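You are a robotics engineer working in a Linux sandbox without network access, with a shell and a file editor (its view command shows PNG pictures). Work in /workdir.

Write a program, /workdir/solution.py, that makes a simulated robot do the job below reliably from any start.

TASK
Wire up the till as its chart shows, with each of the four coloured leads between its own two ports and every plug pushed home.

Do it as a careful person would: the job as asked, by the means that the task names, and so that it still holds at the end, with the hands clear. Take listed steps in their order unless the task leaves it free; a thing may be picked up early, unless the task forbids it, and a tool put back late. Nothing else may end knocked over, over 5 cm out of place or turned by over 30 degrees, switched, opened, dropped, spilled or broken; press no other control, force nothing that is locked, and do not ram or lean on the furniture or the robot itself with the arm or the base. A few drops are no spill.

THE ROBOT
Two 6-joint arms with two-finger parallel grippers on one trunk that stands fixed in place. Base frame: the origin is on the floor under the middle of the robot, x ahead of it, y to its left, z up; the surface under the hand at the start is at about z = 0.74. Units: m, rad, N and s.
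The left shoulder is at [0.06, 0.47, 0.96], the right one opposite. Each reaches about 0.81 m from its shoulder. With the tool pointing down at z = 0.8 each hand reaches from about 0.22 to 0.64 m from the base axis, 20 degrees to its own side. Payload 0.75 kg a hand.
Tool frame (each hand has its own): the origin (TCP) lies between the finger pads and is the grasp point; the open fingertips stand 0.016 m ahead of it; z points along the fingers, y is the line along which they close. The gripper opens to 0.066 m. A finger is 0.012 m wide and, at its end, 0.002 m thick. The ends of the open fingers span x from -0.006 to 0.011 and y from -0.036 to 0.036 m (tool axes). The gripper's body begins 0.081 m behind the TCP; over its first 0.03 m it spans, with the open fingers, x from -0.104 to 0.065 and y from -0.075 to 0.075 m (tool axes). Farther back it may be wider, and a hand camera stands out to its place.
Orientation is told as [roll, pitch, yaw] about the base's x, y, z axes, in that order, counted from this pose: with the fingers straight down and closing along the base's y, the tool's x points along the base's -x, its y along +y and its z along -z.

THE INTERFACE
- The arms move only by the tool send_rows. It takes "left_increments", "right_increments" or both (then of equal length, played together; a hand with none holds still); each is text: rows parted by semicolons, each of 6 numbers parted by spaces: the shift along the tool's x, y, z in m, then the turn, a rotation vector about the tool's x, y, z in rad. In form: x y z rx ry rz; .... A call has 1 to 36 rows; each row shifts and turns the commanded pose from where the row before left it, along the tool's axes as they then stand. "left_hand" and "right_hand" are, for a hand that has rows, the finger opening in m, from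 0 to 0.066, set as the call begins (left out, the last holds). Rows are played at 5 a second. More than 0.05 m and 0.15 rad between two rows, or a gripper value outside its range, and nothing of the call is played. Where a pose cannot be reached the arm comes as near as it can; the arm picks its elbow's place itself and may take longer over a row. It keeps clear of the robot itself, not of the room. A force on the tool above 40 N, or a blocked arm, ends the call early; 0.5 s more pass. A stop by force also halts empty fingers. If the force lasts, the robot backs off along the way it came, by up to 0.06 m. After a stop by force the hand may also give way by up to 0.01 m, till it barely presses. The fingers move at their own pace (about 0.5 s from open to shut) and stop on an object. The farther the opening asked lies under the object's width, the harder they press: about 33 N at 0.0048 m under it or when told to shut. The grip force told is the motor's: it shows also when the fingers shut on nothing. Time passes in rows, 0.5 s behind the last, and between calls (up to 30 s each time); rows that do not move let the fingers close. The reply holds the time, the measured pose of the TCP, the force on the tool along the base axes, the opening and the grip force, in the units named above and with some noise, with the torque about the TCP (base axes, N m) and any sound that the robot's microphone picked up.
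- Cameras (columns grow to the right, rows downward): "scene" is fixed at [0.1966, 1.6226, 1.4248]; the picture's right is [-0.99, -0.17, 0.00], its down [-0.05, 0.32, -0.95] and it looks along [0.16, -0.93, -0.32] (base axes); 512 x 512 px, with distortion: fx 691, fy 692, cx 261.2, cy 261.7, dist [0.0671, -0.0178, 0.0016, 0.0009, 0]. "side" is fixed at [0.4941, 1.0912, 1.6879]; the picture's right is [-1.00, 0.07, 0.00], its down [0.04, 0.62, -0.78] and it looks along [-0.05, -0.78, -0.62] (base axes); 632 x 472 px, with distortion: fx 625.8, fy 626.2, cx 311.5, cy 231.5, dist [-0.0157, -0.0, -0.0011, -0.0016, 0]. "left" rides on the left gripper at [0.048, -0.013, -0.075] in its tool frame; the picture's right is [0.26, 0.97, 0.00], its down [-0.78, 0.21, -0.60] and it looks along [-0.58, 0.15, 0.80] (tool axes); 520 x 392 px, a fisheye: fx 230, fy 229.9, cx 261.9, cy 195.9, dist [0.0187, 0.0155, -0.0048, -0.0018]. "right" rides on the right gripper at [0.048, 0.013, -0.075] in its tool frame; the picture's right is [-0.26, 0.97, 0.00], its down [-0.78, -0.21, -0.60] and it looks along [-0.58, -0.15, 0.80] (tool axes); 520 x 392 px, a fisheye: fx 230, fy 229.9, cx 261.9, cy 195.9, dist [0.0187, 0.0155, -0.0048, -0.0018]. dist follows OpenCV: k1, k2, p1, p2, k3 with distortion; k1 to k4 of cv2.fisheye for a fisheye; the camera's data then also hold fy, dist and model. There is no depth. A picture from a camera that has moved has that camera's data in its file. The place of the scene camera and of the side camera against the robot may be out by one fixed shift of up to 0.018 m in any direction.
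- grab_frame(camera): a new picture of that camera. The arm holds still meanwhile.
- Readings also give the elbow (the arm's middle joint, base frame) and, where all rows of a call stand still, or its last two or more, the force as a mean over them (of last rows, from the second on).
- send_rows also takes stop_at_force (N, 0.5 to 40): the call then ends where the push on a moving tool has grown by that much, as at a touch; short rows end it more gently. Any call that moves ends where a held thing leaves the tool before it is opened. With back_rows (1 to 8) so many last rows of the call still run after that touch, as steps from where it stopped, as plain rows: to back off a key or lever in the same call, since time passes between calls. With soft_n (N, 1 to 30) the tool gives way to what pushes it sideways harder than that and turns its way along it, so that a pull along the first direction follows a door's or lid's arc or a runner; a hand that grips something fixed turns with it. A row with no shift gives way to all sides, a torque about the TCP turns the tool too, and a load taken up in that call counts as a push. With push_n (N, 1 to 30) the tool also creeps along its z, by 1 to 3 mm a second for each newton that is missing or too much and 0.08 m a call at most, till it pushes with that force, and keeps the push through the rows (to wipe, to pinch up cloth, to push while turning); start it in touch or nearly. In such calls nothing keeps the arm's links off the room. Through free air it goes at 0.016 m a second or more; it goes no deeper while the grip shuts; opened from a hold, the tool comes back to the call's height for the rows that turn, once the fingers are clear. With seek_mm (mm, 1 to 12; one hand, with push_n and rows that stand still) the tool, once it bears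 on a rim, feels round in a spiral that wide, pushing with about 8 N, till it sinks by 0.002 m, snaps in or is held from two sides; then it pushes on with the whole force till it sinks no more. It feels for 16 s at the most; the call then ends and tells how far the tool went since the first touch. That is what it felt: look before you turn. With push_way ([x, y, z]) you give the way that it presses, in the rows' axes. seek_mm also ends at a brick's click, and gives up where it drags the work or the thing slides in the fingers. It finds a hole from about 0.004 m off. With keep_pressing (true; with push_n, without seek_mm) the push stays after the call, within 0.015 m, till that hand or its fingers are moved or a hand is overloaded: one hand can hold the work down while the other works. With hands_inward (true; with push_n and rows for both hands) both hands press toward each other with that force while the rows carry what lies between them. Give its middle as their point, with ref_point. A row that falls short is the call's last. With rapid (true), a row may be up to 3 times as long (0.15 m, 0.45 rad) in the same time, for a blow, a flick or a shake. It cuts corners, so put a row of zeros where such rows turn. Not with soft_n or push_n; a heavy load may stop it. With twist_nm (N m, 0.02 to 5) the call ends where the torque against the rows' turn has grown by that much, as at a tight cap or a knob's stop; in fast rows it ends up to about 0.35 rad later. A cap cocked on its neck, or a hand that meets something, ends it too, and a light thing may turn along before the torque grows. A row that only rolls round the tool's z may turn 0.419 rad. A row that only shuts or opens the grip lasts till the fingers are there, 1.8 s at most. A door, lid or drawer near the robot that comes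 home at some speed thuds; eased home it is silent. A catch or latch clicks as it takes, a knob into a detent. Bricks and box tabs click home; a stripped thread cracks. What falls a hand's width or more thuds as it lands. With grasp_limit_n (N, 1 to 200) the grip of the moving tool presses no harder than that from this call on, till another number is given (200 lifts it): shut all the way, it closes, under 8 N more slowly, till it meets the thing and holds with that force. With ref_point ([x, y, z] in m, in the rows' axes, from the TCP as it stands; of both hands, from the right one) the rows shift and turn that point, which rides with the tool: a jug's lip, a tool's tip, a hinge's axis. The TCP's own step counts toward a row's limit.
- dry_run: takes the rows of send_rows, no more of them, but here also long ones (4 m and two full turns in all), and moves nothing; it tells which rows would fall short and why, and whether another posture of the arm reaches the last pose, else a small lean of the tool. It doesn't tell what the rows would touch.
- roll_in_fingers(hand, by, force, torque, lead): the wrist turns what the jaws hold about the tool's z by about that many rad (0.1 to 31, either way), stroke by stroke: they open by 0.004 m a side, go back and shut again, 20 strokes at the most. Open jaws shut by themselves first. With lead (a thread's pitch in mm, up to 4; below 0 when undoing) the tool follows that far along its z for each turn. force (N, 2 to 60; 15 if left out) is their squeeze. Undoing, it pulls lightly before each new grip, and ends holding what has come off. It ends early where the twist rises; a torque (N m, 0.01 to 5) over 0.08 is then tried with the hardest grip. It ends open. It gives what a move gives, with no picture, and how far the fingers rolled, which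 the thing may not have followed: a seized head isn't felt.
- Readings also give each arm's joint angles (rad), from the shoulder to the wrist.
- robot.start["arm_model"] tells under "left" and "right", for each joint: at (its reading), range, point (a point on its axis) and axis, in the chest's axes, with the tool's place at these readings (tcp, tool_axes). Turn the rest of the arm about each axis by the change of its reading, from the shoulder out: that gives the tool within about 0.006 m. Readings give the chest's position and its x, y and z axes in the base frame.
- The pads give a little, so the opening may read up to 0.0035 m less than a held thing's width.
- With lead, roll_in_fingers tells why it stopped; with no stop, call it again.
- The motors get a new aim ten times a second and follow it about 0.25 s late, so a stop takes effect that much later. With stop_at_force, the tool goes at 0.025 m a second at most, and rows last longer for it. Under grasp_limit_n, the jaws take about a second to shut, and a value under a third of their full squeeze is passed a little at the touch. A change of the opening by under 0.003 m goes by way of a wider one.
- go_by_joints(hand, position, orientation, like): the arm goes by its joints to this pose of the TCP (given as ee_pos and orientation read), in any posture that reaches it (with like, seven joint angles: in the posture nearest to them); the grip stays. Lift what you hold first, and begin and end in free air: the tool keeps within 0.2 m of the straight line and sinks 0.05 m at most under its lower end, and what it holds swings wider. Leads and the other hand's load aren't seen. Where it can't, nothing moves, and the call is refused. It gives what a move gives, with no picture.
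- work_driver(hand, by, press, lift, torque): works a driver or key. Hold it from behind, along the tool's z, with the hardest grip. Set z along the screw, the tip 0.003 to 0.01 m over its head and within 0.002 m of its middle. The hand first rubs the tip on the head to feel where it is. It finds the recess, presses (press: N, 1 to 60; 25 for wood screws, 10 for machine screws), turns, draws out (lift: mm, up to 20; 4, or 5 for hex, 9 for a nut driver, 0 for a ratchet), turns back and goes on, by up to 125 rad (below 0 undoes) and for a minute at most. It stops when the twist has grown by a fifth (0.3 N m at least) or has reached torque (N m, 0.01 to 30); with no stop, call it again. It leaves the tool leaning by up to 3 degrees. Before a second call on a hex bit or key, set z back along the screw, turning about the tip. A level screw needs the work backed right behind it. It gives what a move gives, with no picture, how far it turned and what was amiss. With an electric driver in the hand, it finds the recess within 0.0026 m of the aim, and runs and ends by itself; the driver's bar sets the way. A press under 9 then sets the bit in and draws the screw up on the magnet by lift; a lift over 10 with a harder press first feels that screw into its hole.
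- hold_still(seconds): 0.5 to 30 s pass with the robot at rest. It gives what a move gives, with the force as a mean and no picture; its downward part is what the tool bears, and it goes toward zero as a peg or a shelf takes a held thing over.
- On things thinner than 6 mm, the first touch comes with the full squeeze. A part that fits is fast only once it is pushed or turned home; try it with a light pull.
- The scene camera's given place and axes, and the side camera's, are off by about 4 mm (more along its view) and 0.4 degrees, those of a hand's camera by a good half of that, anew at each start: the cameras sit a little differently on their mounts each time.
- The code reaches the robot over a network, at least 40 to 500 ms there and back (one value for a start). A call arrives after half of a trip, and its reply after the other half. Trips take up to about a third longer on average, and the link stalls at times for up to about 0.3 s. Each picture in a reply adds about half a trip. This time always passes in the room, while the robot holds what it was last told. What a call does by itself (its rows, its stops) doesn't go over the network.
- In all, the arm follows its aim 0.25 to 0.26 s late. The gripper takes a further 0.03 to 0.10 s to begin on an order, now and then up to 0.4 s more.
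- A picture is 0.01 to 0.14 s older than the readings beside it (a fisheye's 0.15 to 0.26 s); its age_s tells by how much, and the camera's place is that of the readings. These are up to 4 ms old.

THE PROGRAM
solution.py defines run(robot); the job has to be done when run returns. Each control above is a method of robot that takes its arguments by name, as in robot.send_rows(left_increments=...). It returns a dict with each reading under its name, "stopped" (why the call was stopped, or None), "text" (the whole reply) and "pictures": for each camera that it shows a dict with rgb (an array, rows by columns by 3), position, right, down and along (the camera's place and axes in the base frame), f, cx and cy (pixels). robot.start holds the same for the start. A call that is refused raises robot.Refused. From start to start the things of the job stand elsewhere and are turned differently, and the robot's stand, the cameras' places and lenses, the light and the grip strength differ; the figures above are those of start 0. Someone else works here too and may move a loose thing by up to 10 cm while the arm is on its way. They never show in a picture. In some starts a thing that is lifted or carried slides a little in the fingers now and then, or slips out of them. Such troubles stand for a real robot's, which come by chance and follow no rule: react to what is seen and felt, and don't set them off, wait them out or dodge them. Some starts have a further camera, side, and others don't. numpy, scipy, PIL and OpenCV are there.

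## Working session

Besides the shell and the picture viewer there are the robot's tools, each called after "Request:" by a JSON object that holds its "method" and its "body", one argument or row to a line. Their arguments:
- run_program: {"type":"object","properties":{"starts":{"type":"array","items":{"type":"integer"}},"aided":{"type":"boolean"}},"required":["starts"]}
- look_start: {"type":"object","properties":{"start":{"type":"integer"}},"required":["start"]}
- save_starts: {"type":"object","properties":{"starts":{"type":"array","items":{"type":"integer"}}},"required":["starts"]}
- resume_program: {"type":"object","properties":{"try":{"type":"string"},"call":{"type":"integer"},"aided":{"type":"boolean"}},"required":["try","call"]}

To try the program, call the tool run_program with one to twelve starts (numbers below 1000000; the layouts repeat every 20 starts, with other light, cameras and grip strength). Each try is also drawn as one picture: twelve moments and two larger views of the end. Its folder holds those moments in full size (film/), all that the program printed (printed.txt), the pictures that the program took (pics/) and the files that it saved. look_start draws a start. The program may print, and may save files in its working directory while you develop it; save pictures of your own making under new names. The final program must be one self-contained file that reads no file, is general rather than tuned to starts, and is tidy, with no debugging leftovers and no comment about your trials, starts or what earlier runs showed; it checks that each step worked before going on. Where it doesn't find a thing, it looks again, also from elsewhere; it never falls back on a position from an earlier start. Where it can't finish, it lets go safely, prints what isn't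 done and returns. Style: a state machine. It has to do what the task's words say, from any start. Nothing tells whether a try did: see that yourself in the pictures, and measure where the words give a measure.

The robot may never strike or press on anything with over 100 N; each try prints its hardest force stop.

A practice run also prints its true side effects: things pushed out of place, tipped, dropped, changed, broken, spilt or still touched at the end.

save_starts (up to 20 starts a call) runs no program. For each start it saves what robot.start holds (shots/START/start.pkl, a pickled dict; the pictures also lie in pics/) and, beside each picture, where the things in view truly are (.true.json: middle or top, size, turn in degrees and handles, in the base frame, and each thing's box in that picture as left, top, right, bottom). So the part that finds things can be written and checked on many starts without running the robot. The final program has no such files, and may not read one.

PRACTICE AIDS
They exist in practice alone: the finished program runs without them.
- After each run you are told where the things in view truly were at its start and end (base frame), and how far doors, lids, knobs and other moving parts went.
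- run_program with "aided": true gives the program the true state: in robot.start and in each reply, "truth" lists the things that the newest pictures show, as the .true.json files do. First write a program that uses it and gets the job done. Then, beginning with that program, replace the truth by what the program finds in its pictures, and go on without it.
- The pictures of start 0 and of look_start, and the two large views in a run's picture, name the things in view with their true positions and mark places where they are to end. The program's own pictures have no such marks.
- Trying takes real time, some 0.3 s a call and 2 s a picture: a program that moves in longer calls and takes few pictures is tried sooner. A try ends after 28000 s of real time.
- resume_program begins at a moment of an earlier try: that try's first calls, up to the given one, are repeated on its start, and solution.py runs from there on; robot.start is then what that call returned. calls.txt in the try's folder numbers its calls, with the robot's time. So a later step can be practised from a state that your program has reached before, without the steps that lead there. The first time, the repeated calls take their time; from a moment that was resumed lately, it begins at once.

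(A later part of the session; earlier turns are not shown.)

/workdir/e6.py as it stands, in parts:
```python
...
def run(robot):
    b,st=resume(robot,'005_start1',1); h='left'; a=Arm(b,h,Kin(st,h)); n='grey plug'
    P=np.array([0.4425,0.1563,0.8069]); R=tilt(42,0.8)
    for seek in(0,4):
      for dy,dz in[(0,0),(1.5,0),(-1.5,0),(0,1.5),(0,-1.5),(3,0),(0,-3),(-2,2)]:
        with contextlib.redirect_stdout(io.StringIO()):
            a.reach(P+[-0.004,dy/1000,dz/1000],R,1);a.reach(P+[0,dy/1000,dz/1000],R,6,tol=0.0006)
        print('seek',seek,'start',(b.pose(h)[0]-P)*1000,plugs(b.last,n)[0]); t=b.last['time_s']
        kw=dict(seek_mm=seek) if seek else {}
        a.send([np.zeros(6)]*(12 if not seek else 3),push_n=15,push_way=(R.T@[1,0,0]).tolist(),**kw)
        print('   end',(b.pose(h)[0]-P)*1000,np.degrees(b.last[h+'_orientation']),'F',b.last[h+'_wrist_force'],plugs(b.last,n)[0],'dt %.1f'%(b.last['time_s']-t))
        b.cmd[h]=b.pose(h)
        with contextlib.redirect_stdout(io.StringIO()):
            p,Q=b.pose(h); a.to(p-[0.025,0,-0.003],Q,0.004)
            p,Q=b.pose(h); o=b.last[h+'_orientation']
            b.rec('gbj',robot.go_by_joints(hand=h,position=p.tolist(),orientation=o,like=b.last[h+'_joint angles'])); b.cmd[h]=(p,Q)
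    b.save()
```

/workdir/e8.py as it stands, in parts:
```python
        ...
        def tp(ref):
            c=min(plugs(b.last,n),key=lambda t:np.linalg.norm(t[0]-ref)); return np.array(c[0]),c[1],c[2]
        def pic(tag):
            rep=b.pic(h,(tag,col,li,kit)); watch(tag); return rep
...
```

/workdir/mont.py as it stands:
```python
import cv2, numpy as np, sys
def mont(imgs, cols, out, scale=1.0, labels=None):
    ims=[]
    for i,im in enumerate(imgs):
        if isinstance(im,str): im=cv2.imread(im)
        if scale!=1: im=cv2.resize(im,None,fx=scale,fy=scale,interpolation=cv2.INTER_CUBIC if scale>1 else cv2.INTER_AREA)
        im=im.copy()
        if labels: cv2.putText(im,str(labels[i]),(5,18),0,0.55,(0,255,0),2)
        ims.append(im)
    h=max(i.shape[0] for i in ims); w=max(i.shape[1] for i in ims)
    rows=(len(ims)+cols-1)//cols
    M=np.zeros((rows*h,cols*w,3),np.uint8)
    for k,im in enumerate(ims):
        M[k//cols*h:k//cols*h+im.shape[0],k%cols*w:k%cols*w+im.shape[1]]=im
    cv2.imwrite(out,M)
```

View /workdir/v/a.png

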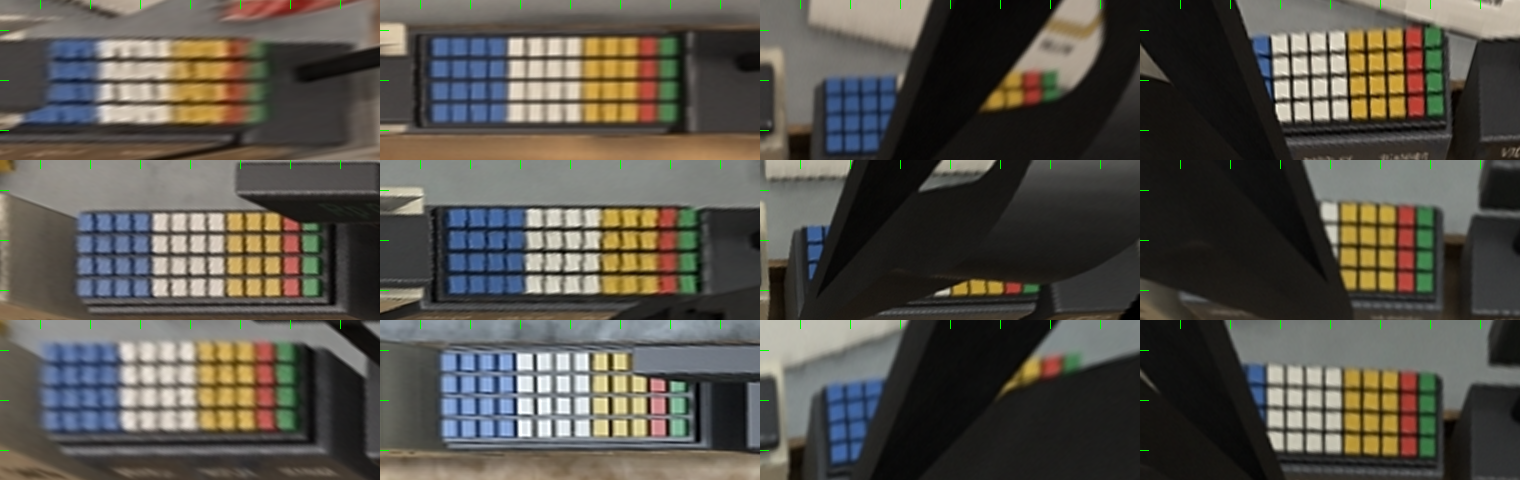

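```bash
mkdir -p /workdir/src && cd /workdir/src && cat > a_head.py <<'EOF'
"""Wires up the till: each of the four leads goes between the two ports that the chart gives it.

The arms' readings are some millimetres and degrees out, and a port forgives about one
millimetre. So one Kalman filter holds the joints' offsets, the hand cameras' mounts, the place
of each device and the place of the plug in work, and each picture corrects it: the printed
letters tell where the devices are, the plug's outline tells where its tip is. A state machine
(Job) fetches one plug after the other, feels its tip into the port and pushes it home.

Units are m, rad and N. Poses are 4 x 4 matrices, with these axes:
  hand    at the TCP, the fingers along -z, closing along y (the base's axes with the tool down)
  device  at the foot of its front face, x into it, z up; a port has the same axes at its mouth
  plug    at the middle of its body's front, x along the metal tip, z up
"""
from collections import namedtuple
from functools import lru_cache

import cv2
import numpy as np
from numpy.linalg import inv, norm
from scipy.spatial.transform import Rotation

# ------------------------------------------------------------------------------------ the kit

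Device = namedtuple('Device', 'y ink name_height')  # ink: 1 for light letters, -1 for dark ones
Port = namedtuple('Port', 'colour device label y label_height')
Plug = namedtuple('Plug', 'width tip')

TILL = 'TILL COMPUTER'
DEVICES = {  # y: about where it stands in the row, counted from the till
    'BACKUP BATTERY': Device(0.39, 1, 0.00566),
    'RECEIPT PRINTER': Device(0.24, -1, 0.00570),
    TILL: Device(0.0, 1, 0.00635),
    'CUSTOMER DISPLAY': Device(-0.22, 1, 0.00501),
    'BARCODE SCANNER': Device(-0.355, -1, 0.00498),
}
CHART = [  # in the order of work: a lead's shorter way first, so that its other plug turns least
    Port('yellow', 'BARCODE SCANNER', 'DATA', 0.0, 0.01166),
    Port('yellow', TILL, 'SCANNER', -0.085, 0.00757),
    Port('blue', TILL, 'DISPLAY', 0.0, 0.00884),
    Port('blue', 'CUSTOMER DISPLAY', 'VIDEO', 0.0, 0.01129),
    Port('grey', 'RECEIPT PRINTER', 'DATA', -0.036, 0.01166),
    Port('grey', TILL, 'PRINTER', 0.085, 0.00855),
    Port('red', 'BACKUP BATTERY', '24 V OUT', 0.0, 0.00842),
    Port('red', 'RECEIPT PRINTER', '24 V IN', 0.036, 0.01130),
]
PLUGS = {'red': Plug(0.014, 0.010), 'grey': Plug(0.018, 0.009),
         'blue': Plug(0.021, 0.009), 'yellow': Plug(0.016, 0.013)}
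PLUG_LENGTH, PLUG_HEIGHT, PLUG_ROUNDING = 0.030, 0.014, 0.0015
BOARD_LEVEL = 0.749                                     # the table's height and the board on it
PORT_Z, LABEL_Z, NAME_Z = 0.042, 0.0642, 0.0132         # over the board
KEYS = ['blue'] * 4 + ['grey'] * 4 + ['yellow'] * 3 + ['red', 'green']  # the till's key columns
KEY_PITCH, KEYS_DEPTH, KEYS_MIDDLE = 0.0192, 0.085, (0.055, 0.0, 0.098)
CHROMA = {'blue': (-0.33, -0.1), 'grey': (0.0, 0.0), 'yellow': (0.4, 0.17),
          'red': (0.38, -0.35), 'green': (-0.08, 0.45)}

# ----------------------------------------------------------------------------------- geometry


def turn(vector):
    return cv2.Rodrigues(np.asarray(vector, float))[0]


def turn_vector(matrix):
    return Rotation.from_matrix(matrix).as_rotvec()


def frame(position, axes):
    result = np.eye(4)
    result[:3, :3], result[:3, 3] = axes, position
    return result


def pose(x=0.0, y=0.0, z=0.0, roll=0.0, pitch=0.0, yaw=0.0):
    return frame((x, y, z), turn((0, 0, yaw)) @ turn((0, pitch, 0)) @ turn((roll, 0, 0)))


def numbers(where):
    """The inverse of pose()."""
    return np.r_[where[:3, 3], Rotation.from_matrix(where[:3, :3]).as_euler('xyz')]


def place(where, points):
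    return np.asarray(points, float) @ where[:3, :3].T + where[:3, 3]


def raised(where, height):
    return pose(z=height) @ where


def difference(start, end):
    """Shift and turn from one pose to another, along the base's axes."""
    return np.r_[end[:3, 3] - start[:3, 3], turn_vector(end[:3, :3] @ start[:3, :3].T)]


def line(start, end, step):
    """Poses on the straight way to end, at most step (and 3 steps in rad) apart."""
    way = difference(start, end)
    count = max(1, int(np.ceil(max(norm(way[:3]), norm(way[3:]) / 3) / step)))
    return [frame(start[:3, 3] + part * way[:3], turn(part * way[3:]) @ start[:3, :3])
            for part in np.arange(1, count + 1) / count]


def square_axes(columns):
    u, _, v = np.linalg.svd(np.transpose(columns))
    return u @ v


TOOL_AXES = np.diag([-1.0, 1.0, -1.0])  # the interface's tool axes in the hand's axes
REAL_JOINTS = [0, 1, 3, 4, 5, 6]        # the third of the seven readings is always zero


class Linkage:
    """Kinematics of one arm."""

    def __init__(self, start, side):
        model = start['arm_model'][side]
        chest = frame(start['chest position'], square_axes(start['chest axes']))
        self.zero = np.array(model['at'])[REAL_JOINTS]
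        self.limits = np.array(model['range'])[REAL_JOINTS]
        self.points = place(chest, np.array(model['point'])[REAL_JOINTS])
        axes = np.array(model['axis'])[REAL_JOINTS] @ chest[:3, :3].T
        self.axes = axes / norm(axes, axis=1, keepdims=True)
        self.end = chest @ frame(model['tcp'], square_axes(model['tool_axes']) @ TOOL_AXES)

    def links(self, joints):
        link = np.eye(4)
        for angle, point, axis in zip(joints - self.zero, self.points, self.axes):
            axes = turn(angle * axis)
            link = link @ frame(point - axes @ point, axes)
            yield link

    def hand(self, joints):
        return list(self.links(joints))[-1] @ self.end

    def jacobian(self, joints, at):
        links = np.array(list(self.links(joints)))
        axes = np.einsum('nij,nj->ni', links[:, :3, :3], self.axes)
        points = np.einsum('nij,nj->ni', links[:, :3, :3], self.points) + links[:, :3, 3]
        return np.vstack([np.cross(axes, at - points).T, axes.T])

    def solve(self, goal, near):
        """Joint angles for a pose of the hand, in the posture of near."""
        joints = np.array(near, float)
        for _ in range(50):
            hand = self.hand(joints)
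            error = difference(hand, goal)
            if np.abs(error).max() < 1e-6:
                break
            slope = self.jacobian(joints, hand[:3, 3])
            step = np.linalg.solve(slope.T @ slope + 1e-6 * np.eye(6), slope.T @ error)
            joints += step * min(1.0, 0.3 / np.abs(step).max())
        return joints

EOF
cat > b_vision.py <<'EOF'
# ----------------------------------------------------------------------------------- pictures

# Points of a body (its own axes) seen at pixels; only the error along each direction counts,
# and a direction's length is one over the pixel error to expect.
Sighting = namedtuple('Sighting', 'points pixels directions')


def ramp(value, low, high):
    return np.clip((value - low) / (high - low), 0, 1)


def chroma(rgb):
    """Red against blue, and green against both, whatever the brightness."""
    red, green, blue = np.moveaxis(rgb, -1, 0)
    return np.stack([red - blue, 2 * green - red - blue], -1) / (red + green + blue + 12)[..., None]


def sample(image, pixels):
    return cv2.remap(image, pixels.astype(np.float32), None, cv2.INTER_CUBIC)


def summit(scores):
    """Offset (column, row) of the best score from the middle, to a fraction of a cell, or None."""
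    row, column = np.unravel_index(np.argmax(scores), scores.shape)
    if not (0 < row < scores.shape[0] - 1 and 0 < column < scores.shape[1] - 1):
        return None
    s = scores[row - 1:row + 2, column - 1:column + 2]
    slope = np.array([s[1, 2] - s[1, 0], s[2, 1] - s[0, 1]]) / 2
    twist = (s[0, 2] + s[2, 0] - s[0, 0] - s[2, 2]) / 4
    bend = np.array([[2 * s[1, 1] - s[1, 0] - s[1, 2], twist],
                     [twist, 2 * s[1, 1] - s[0, 1] - s[2, 1]]])
    if np.linalg.eigvalsh(bend)[0] < 1e-3:
        return None
    return (column, row) + np.linalg.solve(bend, slope) - (np.array(scores.shape[::-1]) - 1) / 2


def centred(count):
    return (count - 1) / 2 - np.arange(count)


class Picture:
    """One picture with its lens. A view is the pose of a body in the camera's axes."""

    def __init__(self, data):
        self.rgb = np.asarray(data['rgb'], np.float32)
        self.grey = cv2.cvtColor(self.rgb, cv2.COLOR_RGB2GRAY)
        self.camera = frame(data['position'],
                            square_axes([data['right'], data['down'], data['along']]))
        self.focal = np.array([data['f'], data.get('fy', data['f'])])
        self.centre = np.array([data['cx'], data['cy']])
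        self.fisheye = data.get('model') == 'fisheye'
        self.bend = np.r_[1.0, data.get('dist', [])[:4 if self.fisheye else 2]][::-1]

    def pixels(self, view, points):
        seen = place(view, points)
        aside = np.hypot(seen[..., 0], seen[..., 1]) + 1e-12
        angle = np.arctan2(aside, seen[..., 2])
        radius = np.minimum(angle, 1.5) if self.fisheye else np.tan(np.minimum(angle, 0.8))
        scale = radius * np.polyval(self.bend, radius ** 2) / aside
        return seen[..., :2] * scale[..., None] * self.focal + self.centre

    def likeness(self, colour):
        """How much each pixel looks like a plug of that colour, from 0 to 1."""
        rgb = cv2.GaussianBlur(self.rgb, (0, 0), 0.8)
        warm, green = np.moveaxis(chroma(rgb), -1, 0)
        if colour == 'red':
            return ramp(green, -0.08, -0.25)
        if colour == 'blue':
            return ramp(warm, -0.06, -0.22)
        if colour == 'yellow':
            return ramp(0.6 * warm + 0.8 * green, 0.2, 0.3)
        return (ramp(warm, 0.11, 0.05) * ramp(warm, -0.14, -0.08) * ramp(green, -0.12, -0.06)
                * ramp(rgb.sum(-1), 40, 160))

    def from_above(self, image, view, middle, size, cell):
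        """The image laid out on a level plane; also the point under each cell."""
        x, y = np.meshgrid(*(centred(round(length / cell)) * cell for length in size), indexing='ij')
        points = np.stack([x, y, 0 * x], -1) + middle
        return sample(image, self.pixels(view, points)), points


def find_till(picture):
    """The till by the colours of its keys: (score, x, y, yaw) of its front face."""
    cell, best = 0.004, (0.0,)
    x, y = np.meshgrid(centred(33) * cell, centred(73) * cell, indexing='ij')
    column = np.floor(len(KEYS) / 2 - y / KEY_PITCH)
    pattern = np.zeros(x.shape + (2,), np.float32)
    for index, colour in enumerate(KEYS):
        pattern[(column == index) & (np.abs(x) < KEYS_DEPTH / 2)] = CHROMA[colour]
    colours = chroma(cv2.GaussianBlur(picture.rgb, (0, 0), 1.0))
    for yaw in np.radians(np.arange(-24, 25, 6)):
        plane = pose(0.52, 0, BOARD_LEVEL + KEYS_MIDDLE[2], yaw=yaw)
        flat, points = picture.from_above(colours, inv(picture.camera) @ plane, 0, (0.7, 1.2), cell)
        flat += np.random.default_rng(0).normal(0, 0.02, flat.shape).astype(np.float32)
        _, score, _, (j, i) = cv2.minMaxLoc(cv2.matchTemplate(flat, pattern, cv2.TM_CCOEFF_NORMED))
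        front = place(plane, points[i + len(x) // 2, j + len(x.T) // 2] - KEYS_MIDDLE)
        best = max(best, (score, front[0], front[1], yaw))
    return best


# ---------------------------------------------------------------------------------- lettering

def arc(x, y, width, height, start, end):
    angles = np.radians(np.linspace(start, end, 13))
    return list(zip(x + width * np.cos(angles), y + height * np.sin(angles)))


STEM = [(20, -9), (20, 109)]
GLYPHS = {  # capitals 100 high: advance in bold, advance in thin type, the strokes' middle lines
    ' ': (40.4, 40.4, []),
    'A': (105, 97, [[(11, -9), (52.5, 102), (94, -9)], [(27, 33), (78, 33)]]),
    'B': (105, 97, [STEM, [(20, 92), *arc(63, 72, 21, 20, 90, -90), (20, 52)],
                    [*arc(64, 30, 24, 22, 90, -90), (20, 8)]]),
    'C': (105, 105, [arc(56, 50, 39.5, 43, 35, 325)]),
    'D': (105, 105, [STEM, [(20, 92), *arc(48, 50, 40.5, 42, 90, -90), (20, 8)]]),
    'E': (97, 97, [STEM, [(20, 92), (88, 92)], [(20, 51), (84, 51)], [(20, 8), (91, 8)]]),
    'I': (40.4, 40.4, [STEM]),
    'K': (105, 97, [STEM, [(24, 40), (92, 107)], [(46, 58), (97, -7)]]),
    'L': (88.8, 80.8, [STEM, [(20, 8), (84, 8)]]),
    'M': (121, 121, [[(19, -9), (19, 109)], [(21, 109), (60.5, 0), (100, 109)],
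                     [(102, -9), (102, 109)]]),
    'N': (105, 105, [[(19, -9), (19, 109)], [(17, 108), (88, -8)], [(86, -9), (86, 109)]]),
    'O': (113, 113, [arc(56.5, 50, 40, 43, 0, 180), arc(56.5, 50, 40, 43, 180, 360)]),
    'P': (97, 97, [STEM, [(20, 92), *arc(56, 67.5, 25.5, 24.5, 90, -90), (20, 43)]]),
    'R': (105, 105, [STEM, [(20, 92), *arc(60, 69, 25, 23, 90, -90), (20, 46)],
                     [(63, 46), (95, -9)]]),
    'S': (97, 97, [arc(48, 72, 29, 21, 15, 250) + arc(47.5, 29, 33, 22, 70, -170)]),
    'T': (88.8, 88.8, [[(2, 92), (87, 92)], [(44.4, 92), (44.4, -9)]]),
    'U': (105, 105, [[(19, 109), *arc(52, 38, 33, 31, 180, 360), (85, 109)]]),
    'V': (97, 97, [[(8.5, 109), (48.5, -2), (88.5, 109)]]),
    'Y': (97, 97, [[(8, 109), (48.5, 45), (89, 109)], [(48.5, 47), (48.5, -9)]]),
    '2': (80.8, 80.8, [[*arc(40, 71, 24, 22, 170, -35), (20, 22), (13, 8)], [(5, 8), (75, 8)]]),
    '4': (80.8, 80.8, [[(57, -9), (57, 109)], [(57, 102), (9, 31)], [(2, 28), (80, 28)]]),
}
KERNING = {'AT': -10.8, 'TA': -10.8, 'AY': -13.3}

Print = namedtuple('Print', 'text y z height bold ink')  # a line of text on a device's face


def label_of(port):
    return Print(port.label, port.y + 0.00017, LABEL_Z, port.label_height, True,
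                 DEVICES[port.device].ink)


def prints_on(name):
    device = DEVICES[name]
    return ([label_of(port) for port in CHART if port.device == name]
            + [Print(name, 0.00017, NAME_Z, device.name_height, False, device.ink)])


@lru_cache(None)
def typeset(printed, cell, blur):
    """The line as an image, and the column of each letter's middle."""
    fine, lefts, width = 8, [], 0.0
    advances = [GLYPHS[letter][0 if printed.bold else 1] for letter in printed.text]
    for index, advance in enumerate(advances):
        lefts.append(width)
        width += advance + KERNING.get(printed.text[index:index + 2], 0)
    scale = printed.height / 100 / cell
    size = np.round(np.array([width, 100]) * scale + 0.005 / cell).astype(int)
    image = np.zeros(size[::-1] * fine, np.uint8)
    pen, stretch = ((10.3, 8.2), 1.0) if printed.bold else ((6.8, 5.6), 1.05)
    for letter, left, advance in zip(printed.text, lefts, advances):
        for stroke in GLYPHS[letter][2]:
            path = ((np.array(stroke) - (0, 50)) * (advance / GLYPHS[letter][0], -stretch)
                    + (left - width / 2, 0))
            for a, b in zip(path[:-1], path[1:]):
                along = 0.8 * (b - a) / (norm(b - a) + 1e-9)
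                across = np.array([-along[1], along[0]]) / 0.8 * pen
                a, b = a - along, b + along
                corners = np.array([a + across, b + across, b - across, a - across])
                corners = (corners * scale + size / 2) * fine - 0.5
                cv2.fillConvexPoly(image, np.round(16 * corners).astype(np.int32), 255, shift=4)
    image[np.abs(centred(len(image))) > 50.5 * scale * fine] = 0
    image = cv2.resize(np.float32(image) * printed.ink, size.tolist(), interpolation=cv2.INTER_AREA)
    middles = [size[0] / 2 + (left + (advance - width) / 2) * scale
               for letter, left, advance in zip(printed.text, lefts, advances) if letter != ' ']
    return cv2.GaussianBlur(image, (0, 0), blur / cell), middles


def face_points(rows, columns, cell):
    z, y = np.meshgrid(centred(rows) * cell, centred(columns) * cell, indexing='ij')
    return np.stack([0 * y, y, z], -1)


def point_sighting(points, pixels, errors):
    """A Sighting in which both of each pixel's coordinates count."""
    points, pixels = np.reshape(points, (-1, 3)), np.reshape(pixels, (-1, 2))
    directions = np.eye(2) / np.reshape(errors, (-1, 1, 1)) * np.ones((len(points), 1, 1))
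    return Sighting(points.repeat(2, 0), pixels.repeat(2, 0), directions.reshape(-1, 2))


def find_word(picture, view, printed):
    """Searches a wide part of the picture for a whole label: (score, Sighting of its corners)."""
    cell, best = 0.001, (0.0, None)
    pattern, _ = typeset(printed, cell, 0.0008)
    grid = face_points(len(pattern) + 110, len(pattern.T) + 260, cell)
    corners = np.array([(0, y, z) for y in (-0.025, 0, 0.025) for z in (-0.005, 0.005)])
    middle = np.array([0, printed.y, printed.z])
    grey = cv2.GaussianBlur(picture.grey, (0, 0), 0.7)
    for scale in 1.06 ** np.arange(-7, 8):
        for roll in (-0.07, 0.0, 0.07):
            warp = view @ frame(middle, scale * turn((roll, 0, 0)))
            flat = sample(grey, picture.pixels(warp, grid))
            _, score, _, (j, i) = cv2.minMaxLoc(cv2.matchTemplate(flat, pattern, cv2.TM_CCOEFF_NORMED))
            if score > best[0]:
                shift = np.array([0, 130 - j, 55 - i]) * cell
                best = score, point_sighting(corners + middle, picture.pixels(warp, corners + shift), 1.0)
    return best


def find_letters(picture, view, name, reach):
    """Finds single letters on a device within reach of where they are expected."""
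    cell, points, pixels, errors = 0.0004, [], [], []
    margin, eye = round(reach / cell), inv(view)[:3, 3]
    for printed in prints_on(name):
        middle = np.array([0, printed.y, printed.z])
        if printed.height * picture.focal[0] * -eye[0] / norm(middle - eye) ** 2 < 4.5:
            continue
        pattern, columns = typeset(printed, cell, cell)
        rows, width = pattern.shape
        grid = face_points(rows + 2 * margin, width + 2 * margin, cell) + middle
        flat = sample(picture.grey, picture.pixels(view, grid))
        half = printed.height / cell * (0.65 if printed.bold else 1.3)
        for column in columns if printed.bold else columns[1::2]:
            a, b = max(0, int(column - half)), min(width, int(column + half) + 1)
            scores = cv2.matchTemplate(flat[:, a:b + 2 * margin], pattern[:, a:b], cv2.TM_CCOEFF_NORMED)
            offset = summit(scores)
            if offset is not None and scores.max() > 0.72:
                points.append(middle + (0, (width / 2 - column) * cell, 0))
                pixels.append(picture.pixels(view, points[-1] - np.r_[0, offset] * cell))
                errors.append(0.1 + 1.2 * (1 - scores.max()))
    return point_sighting(points, pixels, errors)


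# ----------------------------------------------------------------------------------- outlines

def plug_box(colour):
    """Middle and half sizes of a plug's body, less its rounding."""
    half = np.array([PLUG_LENGTH, PLUG_HEIGHT * 0 + PLUGS[colour].width, PLUG_HEIGHT]) / 2
    return np.array([-PLUG_LENGTH / 2, 0, 0]), half - PLUG_ROUNDING


def plug_outline(view, colour):
    """The edges of a plug's body that bound it in this view, as (start, end, outward)."""
    middle, half = plug_box(colour)
    eye, edges = inv(view)[:3, 3] - middle, []
    for along, a, b in ((0, 1, 2), (1, 2, 0), (2, 0, 1)):
        for sign_a, sign_b in ((1, 1), (1, -1), (-1, 1), (-1, -1)):
            if (sign_a * eye[a] > half[a]) != (sign_b * eye[b] > half[b]):
                corner, reach = np.zeros(3), np.zeros(3)
                corner[a], corner[b], reach[along] = sign_a * half[a], sign_b * half[b], half[along]
                outward = np.cross(reach, eye - corner)
                outward *= np.sign(outward @ corner) / norm(outward)
                centre = middle + corner + PLUG_ROUNDING * outward
                edges.append((centre - reach, centre + reach, outward))
    return edges


def find_edges(picture, view, edges, reach, inside, error):
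    """Finds straight edges within reach pixels; inside maps what the body looks like."""
    points, pixels, directions = [], [], []
    steps = np.arange(-reach - 3, reach + 3.1, 0.5)
    for start, end, outward in edges:
        length = norm(np.diff(picture.pixels(view, [start, end]), axis=0))
        pieces = int(np.clip(length // 8, 1, 4))
        for part in np.linspace(0.04, 0.96, 5 * pieces).reshape(pieces, 5):
            on_edge = start + part[:, None] * (end - start)
            seen = picture.pixels(view, on_edge)
            normal = (seen[-1] - seen[0])[::-1] * (1, -1)
            normal *= np.sign(normal @ (picture.pixels(view, on_edge[2] + 0.001 * outward) - seen[2]))
            normal /= norm(normal) + 1e-9
            across = seen[:, None] + steps[:, None] * normal
            profile = sample(picture.rgb, across).mean(0)
            profile = profile - 0.5 * profile.mean(1, keepdims=True)
            like = sample(inside, across).mean(0)
            change = norm(profile[5:-3] - profile[3:-5], axis=1)
            merit = (change * (0.15 + like[:-8]) * (1.3 - like[8:])
                     * np.exp(-(steps[4:-4] / reach) ** 2))
            k = 2 + np.argmax(merit[2:-2])
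            k += np.argmax(change[k - 1:k + 2]) - 1
            before, peak, after = change[k - 1:k + 2]
            if peak > 2.5 and peak > max(before, after) and like[k] > 0.1:
                offset = steps[k + 4] + 0.25 * (after - before) / (2 * peak - before - after)
                points.append(on_edge[2])
                pixels.append(seen[2] + offset * normal)
                directions.append(normal / (error + 2.5 / peak))
    return Sighting(np.reshape(points, (-1, 3)), np.reshape(pixels, (-1, 2)),
                    np.reshape(directions, (-1, 2)))

EOF
cat > c_est.py <<'EOF'
# ---------------------------------------------------------------------------------- estimator

SIDES = ('left', 'right')
OFFSETS = {'left': np.arange(0, 6), 'right': np.arange(6, 12)}
MOUNT = {'left': np.arange(12, 18), 'right': np.arange(18, 24)}
STAND = {name: np.arange(24, 27) + 3 * index for index, name in enumerate(DEVICES)}  # x, y, yaw
LEVEL = 39
PLUG = np.arange(40, 46)


class Estimate:
    """Kalman filter over the joint offsets, the camera mounts, the devices and one plug."""

    def __init__(self, start, arms, till):
        self.arms, self.holder = arms, None
        self.state, self.covariance = np.zeros(46), np.zeros((46, 46))
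        self.mounts = {side: inv(arms[side].read(start)) @ Picture(start['pictures'][side]).camera
                       for side in SIDES}
        self.seen_at = {side: arms[side].joints for side in SIDES}
        for side in SIDES:
            self.doubt(OFFSETS[side], 0.035)
            self.doubt(MOUNT[side], [0.002] * 3 + [0.005] * 3)
        self.reset([LEVEL], BOARD_LEVEL, 0.004)
        self.reset(PLUG, 0.0, 1.0)
        together, row = np.zeros((46, 3)), pose(*till[:2], yaw=till[2])
        for name, device in DEVICES.items():
            x, y, _ = place(row, (0, device.y, 0))
            self.reset(STAND[name], (x, y, till[2]), (0.002, 0.002, 0.01))
            together[STAND[name]] = [(1, 0, till[1] - y), (0, 1, x - till[0]), (0, 0, 1)]
        together *= (0.025, 0.025, 0.06)
        self.covariance += together @ together.T

    def doubt(self, part, spread):
        self.covariance[part, part] += np.square(spread)

    def reset(self, part, value, spread):
        self.state[part] = value
        self.covariance[part, :] = self.covariance[:, part] = 0
        self.doubt(part, spread)

    def save(self):
        return self.state.copy(), self.covariance.copy()

    def restore(self, saved):
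        self.state, self.covariance = saved[0].copy(), saved[1].copy()

    def offsets(self, side):
        return self.state[OFFSETS[side]]

    def hand(self, side):
        arm = self.arms[side]
        return arm.linkage.hand(arm.joints + self.offsets(side))

    def camera(self, side):
        return self.hand(side) @ self.mounts[side] @ pose(*self.state[MOUNT[side]])

    def device(self, name):
        x, y, yaw = self.state[STAND[name]]
        return pose(x, y, self.state[LEVEL], yaw=yaw)

    def port(self, port):
        return self.device(port.device) @ pose(0, port.y, PORT_Z)

    def plug(self):
        """The plug's state counts from the hand that holds it, else from the base."""
        own = pose(*self.state[PLUG])
        return self.hand(self.holder) @ own if self.holder else own

    def advance(self, side, picture):
        """Takes the arm to where a picture was taken; play and sag grow with the way it went."""
        arm = self.arms[side]
        arm.joints = arm.linkage.solve(picture.camera @ inv(self.mounts[side]), arm.joints)
        moved = np.abs(arm.joints - self.seen_at[side])
        self.seen_at[side] = arm.joints
        self.doubt(OFFSETS[side], 0.0003 + np.minimum(0.3 * moved, 0.0012)
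                   + 0.006 * min(moved[:3].sum(), 1.0))

    def fit(self, misfit, prior):
        """The likeliest state, given a saved prior and misfit(), errors in units of their spread.

        Outliers are weighted down. Returns how far the prior had to give way, in the same units.
        """
        mean, root = prior[0], np.linalg.cholesky(prior[1] + 1e-14 * np.eye(46))
        for _ in range(6):
            errors = misfit()
            slope = np.zeros((len(errors), 46))
            for index in range(46):
                self.state[index] += 1e-6
                slope[:, index] = (misfit() - errors) / 1e-6
                self.state[index] -= 1e-6
            design, target = slope @ root, slope @ (self.state - mean) - errors
            for bound in (60, 20, 8, 4, 2.5, 2.5):
                weighted = design.T / (1 + (errors / bound) ** 2)
                knowledge = np.eye(46) + weighted @ design
                strain = np.linalg.solve(knowledge, weighted @ target)
                errors = design @ strain - target
            before, self.state = self.state, mean + root @ strain
            if np.abs(self.state - before).max() < 0.004:
                break
        self.covariance = root @ inv(knowledge) @ root.T
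        return norm(strain)

    def errors(self, side, picture, sightings):
        """Misfit of (body, Sighting) pairs, where body() gives the body's pose."""
        camera, parts = inv(self.camera(side)), [np.zeros(0)]
        for body, seen in sightings:
            if len(seen.points):
                off = picture.pixels(camera @ body(), seen.points) - seen.pixels
                parts.append((off * seen.directions).sum(1))
        return np.concatenate(parts)

EOF
cd /workdir && cat > t1.py <<'EOF'
import pickle,json,glob,time
exec(''.join(open('src/'+f).read() for f in('a_head.py','b_vision.py','c_est.py')))
np.set_printoptions(precision=0,suppress=True,linewidth=200)
for s in range(20):
    st=pickle.load(open(f'shots/{s}/start.pkl','rb')); T={}
    for f in glob.glob(f'shots/{s}/pics/*.true.json'):
        for t in json.load(open(f))['things']: T[t['name']]=t
    c=np.array(T['till computer']['centre'])-[.055,0,0]; o=''; t0=time.time()
    for k,d in st['pictures'].items():
        r=find_till(Picture(d)); o+=' | %s %.2f %4.0f %4.0f %3.0f'%(k[:2],r[0],(r[1]-c[0])*1000,(r[2]-c[1])*1000,np.degrees(r[3]))
    print(s,o,'%.1fs'%(time.time()-t0))
EOF
python t1.py
```

```text
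0  | sc 0.82   -3   48   0 | ri 0.82    5   12   0 | le 0.68  -27    6   6 | si 0.90    1   16   0 0.9s
1  | sc 0.85   19  -20   0 | ri 0.77  -13   -4   0 | le 0.74    9   -7   6 | si 0.89   11  -12   0 0.7s
2  | sc 0.91  -15   -6   0 | ri 0.76  -11   22   0 | le 0.46 -182  392  -6 | si 0.92  -11   -2   0 0.7s
3  | sc 0.70  -27  -32   6 | ri 0.73    1  -12   0 | le 0.56    9   32   0 | si 0.73    1  -44   0 0.7s
4  | sc 0.90   12   21   0 | ri 0.80  -16   17   0 | le 0.54   -5  -11   6 | si 0.78    4    9   0 0.7s
5  | sc 0.87    7  -12   0 | ri 0.80    2   16   6 | le 0.50 -173  380   0 | si 0.93    3    8   0 0.8s
6  | sc 0.90   13   14   0 | ri 0.80   21   -6   0 | le 0.48 -112  361 -18 | si 0.61   -6   -1  -6 0.7s
7  | sc 0.64   16  -60   6 | ri 0.80  -11   20   0 | le 0.49 -144  379 -12 | si 0.90    9    8   0 0.7s
8  | sc 0.86   19   -8   0 | ri 0.78   -5   12   0 | le 0.49 -138  396  -6 | si 0.53   82  396  24 0.7s
9  | sc 0.85   11   -2   0 | ri 0.76  -17    6   0 | le 0.56   10   -6   6 | si 0.86    3    2   0 0.8s
10  | sc 0.91  -11   -2   0 | ri 0.81   -7  -10   0 | le 0.74   -3   22   0 | si 0.92   -7    2   0 0.7s
11  | sc 0.90  -11   16   0 | ri 0.80  -11    0   0 | le 0.57   -7   -8   0 | si 0.90   -3    8   0 0.8s
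12  | sc 0.82   -5  -12   0 | ri 0.80    8   -5  -6 | le 0.49 -150  409 -12 | si 0.73   -9   -4   0 0.8s
13  | sc 0.88   18  -21   0 | ri 0.80    6  -17   0 | le 0.57   -1   10   6 | si 0.93    6    3   0 0.8s
14  | sc 0.81   -8  -20   6 | ri 0.82   -3   12   0 | le 0.75   -7    8   0 | si 0.86    5  -12   0 0.8s
15  | sc 0.86  -15   16   0 | ri 0.76    5    0   0 | le 0.51   -9   -2  -6 | si 0.62  -15    8   0 0.8s
16  | sc 0.88    1  -12   0 | ri 0.81   21    4   0 | le 0.59  -19   -4   0 | si 0.91    9  -16   0 0.8s
17  | sc 0.85    7   -4   0 | ri 0.75   -5  -12   0 | le 0.47 -127  383  -6 | si 0.77    7   -4   0 0.8s
18  | sc 0.68    3   30   0 | ri 0.84    7   -6   0 | le 0.44 -173  394  -6 | si 0.81    3  -14   0 0.9s
19  | sc 0.74   -7  -11   6 | ri 0.77   -7   -8   0 | le 0.48 -106  379 -18 | si 0.92    9   12   0 0.9s
```

```bash
cd /workdir/src && cat >> b_vision.py <<'EOF'

def rate_places(picture, like, views, colour):
    """How well a plug fits the picture in each of some views that differ little."""
    reference = views[len(views) // 2]
    pixel = norm(reference[:3, 3]) / picture.focal[0]
    inner, outer = [], []
    for start, end, outward in plug_outline(reference, colour):
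        length = norm(np.diff(picture.pixels(reference, [start, end]), axis=0))
        for part in np.linspace(0.1, 0.9, int(np.clip(length / 3, 2, 10))):
            inner.append(start + part * (end - start) - 1.6 * pixel * outward)
            outer.append(start + part * (end - start) + 1.6 * pixel * outward)
    spine = [(-x, 0, 0) for x in (0.005, 0.015, 0.025, 0.034, 0.038, 0.042, 0.046)]
    views = np.array(views)
    inner, outer, spine = (
        picture.pixels(np.eye(4), points @ views[:, :3, :3].transpose(0, 2, 1) + views[:, None, :3, 3])
        for points in map(np.array, (inner, outer, spine)))
    within, without = sample(picture.rgb, inner), sample(picture.rgb, outer)
    contrast = norm(within - without, axis=-1) / (norm(within + without, axis=-1) + 40)
    within, without = sample(like, inner), sample(like, outer)
    border = within * (1 - without + np.sqrt(np.clip(3 * contrast, 0, 1))) / 2
    return 0.7 * border.mean(1) + 0.3 * sample(like, spine).mean(1)


def find_lying(picture, view, colour, middle, size):
    """Plugs that lie on a part of the board, whose pose is view: [(score, pose), ...]."""
    cell, like = 0.001, picture.likeness(colour)
    flat, points = picture.from_above(like, view, (*middle, PLUG_HEIGHT / 2), size, cell)
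    thick = cv2.blur(flat, (15, 15))
    shifts = [pose(x, y) for x in np.linspace(-0.009, 0.009, 7) for y in np.linspace(-0.006, 0.006, 5)]
    found = []
    for _ in range(5):
        _, most, _, (j, i) = cv2.minMaxLoc(thick)
        if most < 0.6:
            break
        near = (norm(points - points[i, j], axis=-1) < 0.025) * np.maximum(thick - 0.55, 0)
        where = pose(*np.tensordot(near, points, 2) / near.sum()) @ pose(PLUG_LENGTH / 2)
        cv2.circle(thick, (j, i), 30, 0, -1)
        for yaws, scale in ((np.arange(-180, 180, 12), 1.0), (np.arange(-12, 13, 3), 0.3)):
            score, about = 0, where @ pose(-PLUG_LENGTH / 2)
            for yaw in np.radians(yaws):
                turned = about @ pose(yaw=yaw) @ pose(PLUG_LENGTH / 2)
                tried = [turned @ frame(scale * shift[:3, 3], np.eye(3)) for shift in shifts]
                scores = rate_places(picture, like, view @ np.array(tried), colour)
                if scores.max() > score:
                    score, where = scores.max(), tried[scores.argmax()]
        found.append((score, where))
    return found

EOF
cat >> c_est.py <<'EOF'
    def spot_label(self, side, picture, port):
        """Finds a port's label even far from where it is expected; tells whether it did."""
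        body = partial(self.device, port.device)
        score, seen = find_word(picture, inv(self.camera(side)) @ body(), label_of(port))
        if score < 0.62:
            return False
        before, misfit = self.save(), partial(self.errors, side, picture, [(body, seen)])
        if self.fit(misfit, before) > 4.5 or np.abs(misfit()).max() > 3:
            self.restore(before)  # the device has been moved
            self.doubt(STAND[port.device], (0.05, 0.05, 0.15))
            self.fit(misfit, self.save())
        return True

    def see_devices(self, side, picture):
        """Corrects by the letters in view; returns how many were found on each device."""
        prior = self.save()
        for reach in (0.004, 0.002, 0.0012):
            camera = inv(self.camera(side))
            sightings = [(partial(self.device, name),
                          find_letters(picture, camera @ self.device(name), name, reach))
                         for name in DEVICES]
            self.fit(partial(self.errors, side, picture, sightings), prior)
        return {name: int(np.sum(np.abs(self.errors(side, picture, [sighting])) < 4) // 2)
                for name, sighting in zip(DEVICES, sightings)}

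    def see_plug(self, side, picture, colour, prior=None):
        """Corrects by the outline of the plug in work; returns how well that then fits."""
        prior, like = prior or self.save(), picture.likeness(colour)
        for reach in (4, 3, 2):
            view = inv(self.camera(side)) @ self.plug()
            seen = find_edges(picture, view, plug_outline(view, colour), reach, like, 0.3)
            self.fit(partial(self.errors, side, picture, [(self.plug, seen)]), prior)
        return rate_places(picture, like, [inv(self.camera(side)) @ self.plug()], colour)[0]

    def lay_plug(self, where, spread):
        """Takes a plug that lies on the board into work."""
        x, y, _, _, _, yaw = numbers(where)
        self.holder = None
        self.reset(PLUG, (x, y, self.state[LEVEL] + PLUG_HEIGHT / 2, 0, 0, yaw),
                   (spread, spread, 0.0003, 0.01, 0.01, 30 * spread))
        self.covariance[PLUG[2]] += self.covariance[LEVEL]
        self.covariance[:, PLUG[2]] += self.covariance[:, LEVEL]

    def take_plug(self, side):
        """The fingers have shut: their pads centre and square the plug, which still lies level."""
        level = self.state[PLUG[2]] - self.state[LEVEL]
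        x, _, z, _, pitch, _ = numbers(inv(self.hand(side)) @ self.plug())
        self.holder = side
        self.reset(PLUG, (x, 0, z, 0, pitch, 0), (0.002, 0.0003, 0.002, 0.01, 0.05, 0.01))

        def misfit():
            middle = numbers(self.plug() @ pose(-PLUG_LENGTH / 2))
            return np.array([(middle[2] - self.state[LEVEL] - level) / 0.0006, middle[4] / 0.02])
        self.fit(misfit, self.save())

EOF
sed -i 's/from functools import lru_cache/from functools import lru_cache, partial/' a_head.py; sed -i 's/PLUG_HEIGHT \* 0 + //' b_vision.py
cd /workdir && cat > dv.py <<'EOF'
import pickle,json,glob,time
from mont import mont
exec(''.join(open('/workdir/src/'+f).read() for f in('a_head.py','b_vision.py','c_est.py')))
np.set_printoptions(precision=1,suppress=True,linewidth=200)
class FakeArm:
    def __init__(s,st,side): s.side=side; s.linkage=Linkage(st,side); s.update(st)
    def read(s,r): return pose(*r[s.side+'_ee_pos'],*r[s.side+'_orientation'])
    def update(s,r): s.joints=s.linkage.solve(s.read(r),np.array(r[s.side+'_joint angles'])[REAL_JOINTS]); s.opening=r[s.side+'_opening']
def crop(pic,view,colour,half=45,k=2,seen=None):
    c=pic.pixels(view,[-.015,0,0]).round().astype(int); x0,y0=np.clip(c-half,0,np.array(pic.rgb.shape[1::-1])-2*half)
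    im=cv2.resize((255*(pic.rgb[y0:y0+2*half,x0:x0+2*half,::-1]/255)**.75).astype(np.uint8),None,fx=k,fy=k,interpolation=cv2.INTER_CUBIC)
    f=lambda u: tuple((((u-[x0,y0]+.5)*k-.5)*16).round().astype(int).tolist())
    for a,b,o in plug_outline(view,colour):
        for t in np.linspace(0,1,5): cv2.circle(im,f(pic.pixels(view,a+t*(b-a))),10,(0,255,0),-1,cv2.LINE_AA,4)
    return im
def truth_plug(rep,colour,near):
    t=min([t for t in rep['truth'] if t['name']==colour+' plug'],key=lambda t:norm(np.array(t['centre'])-near))
    return pose(*t['centre'],0,np.radians(t['tilt']-90),np.radians(t['yaw']+90))@pose(.02-PLUGS[colour].tip/2)
EOF
cat > t2.py <<'EOF'
from dv import *
import sys
PORTS=[6,7,4,5,2,1,3,0]
ims=[];lab=[]
for s in map(int,sys.argv[1:]):
    L=pickle.load(open(f'runs/009_start{s}/log.pkl','rb')); st=pickle.load(open(f'shots/{s}/start.pkl','rb'))
    F=np.array([f for f in (find_till(Picture(d)) for d in st['pictures'].values()) if f[0]>.62]); arms={h:FakeArm(st,h) for h in SIDES}
    E=Estimate(st,arms,np.median(F,0)[1:]); T={}
    for k,kw,rep,cmd in L:
        for t in rep.get('truth',[]): T[t['name'].upper()]=t
        if k!='pic':
            for a in arms.values(): a.update(rep)
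            continue
        h=kw['cam']; tag=kw['tag'][0]; pic=Picture(rep['pictures'][h]); t0=time.time(); E.advance(h,pic); o=''
        if tag in('far','pre') and not E.holder:
            before=E.hand(h)
            for port in sorted(CHART,key=lambda p:abs(E.port(p)[1,3]-before[1,3]))[:2]: o+=' spot %d'%E.spot_label(h,pic,port)
        before=E.hand(h); n=E.see_devices(h,pic); o+=' n %s jump %s'%(list(n.values()),difference(before,E.hand(h))[:3]*1000)
        if tag!='far':
            col=kw['tag'][1]; port=CHART[PORTS[kw['tag'][2]]]
            if tag=='pre':
                hp=E.hand(h)[:3,3]; board=pose(z=E.state[LEVEL]); f=find_lying(pic,inv(E.camera(h))@board,col,hp[:2],(.08,.08)); o+=' f%s'%[round(x[0],2) for x in f]
                E.lay_plug(board@max(f,key=lambda x:x[0])[1],.002)
            if tag=='shut': E.take_plug(h)
            if tag in('open','back'): E.holder=None; continue
            if E.holder: E.doubt(PLUG,(.0002,0,.0002,0,.01,0))
            sc=E.see_plug(h,pic,col); tp=truth_plug(rep,col,E.plug()[:3,3]); tip=pose(PLUGS[col].tip)
            t=T[port.device]; dev=pose(*t['centre'][:2],.749,yaw=np.radians(t['yaw']+90))@pose(-.055,port.y,PORT_Z)
            d=numbers(inv(E.port(port))@E.plug()@tip)-numbers(inv(dev)@tp@tip); o+=' %s sc %.2f err %s %s'%(col,sc,d[:3]*1000,np.degrees(d[3:]))
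            if tag in('pre','shut','lift','near'): ims.append(crop(pic,inv(E.camera(h))@E.plug(),col)); lab.append(f'{s}{tag}')
        if tag in('far','pre','shut','lift','near'): print(s,h[0],tag,o,'%.1fs'%(time.time()-t0))
mont(ims,8,'v/a.png',1,lab)
EOF
python t2.py 3 4
```

```text
3 r far  spot 1 spot 1 n [0, 0, 0, 4, 0] jump [-19.6 -20.6  -3.7] 1.1s
3 r pre  spot 1 spot 1 n [0, 0, 0, 5, 0] jump [-3.9 -5.5 -1.7] f[np.float32(0.64), np.float32(0.54)] yellow sc 0.55 err [145.  -29.2   0. ] [ 0.1 -0.  27.3] 1.8s
3 r shut  n [0, 0, 0, 1, 0] jump [1.2 2.  1.7] yellow sc 0.09 err [143.4 -31.9  -2.4] [ 4.1  0.1 17.6] 0.5s
3 r lift  n [0, 0, 0, 0, 0] jump [0. 0. 0.] yellow sc 0.05 err [143.3 -23.1  -2.1] [ 5.9  0.6 19.5] 0.4s
3 r near  n [0, 0, 0, 0, 0] jump [0. 0. 0.] yellow sc 0.05 err [121.5   5.   17.9] [ 7.9 -2.2 21.4] 0.3s
3 r far  spot 1 spot 0 n [0, 0, 0, 4, 0] jump [-3.2  1.9  0.4] 0.7s
3 r pre  spot 0 spot 1 n [0, 0, 0, 0, 0] jump [0. 0. 0.] f[np.float32(0.66), np.float32(0.5)] blue sc 0.65 err [ -4.1 -13.2   0. ] [ 0.2  0.  16.1] 1.3s
3 r shut  n [0, 0, 0, 0, 0] jump [0. 0. 0.] blue sc 0.30 err [ -2.3 -12.3  -0. ] [ 3.1  0.3 14.1] 0.6s
3 r lift  n [0, 0, 0, 1, 0] jump [ 0.6 -0.3  0.8] blue sc 0.29 err [-0.  -8.9  0.8] [ 4.1 -3.5 15.7] 0.4s
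3 r near  n [0, 0, 0, 0, 0] jump [0. 0. 0.] blue sc 0.28 err [ 2.8  5.6 -2.2] [ 4.  -4.4 15.2] 0.6s
3 l far  spot 1 spot 1 n [0, 0, 0, 0, 0] jump [0. 0. 0.] 1.4sTraceback (most recent call last):
  File "/workdir/t2.py", line 23, in <module>
    E.lay_plug(board@max(f,key=lambda x:x[0])[1],.002)
                     ~~~^^^^^^^^^^^^^^^^^^^^^
ValueError: max() iterable argument is empty
```

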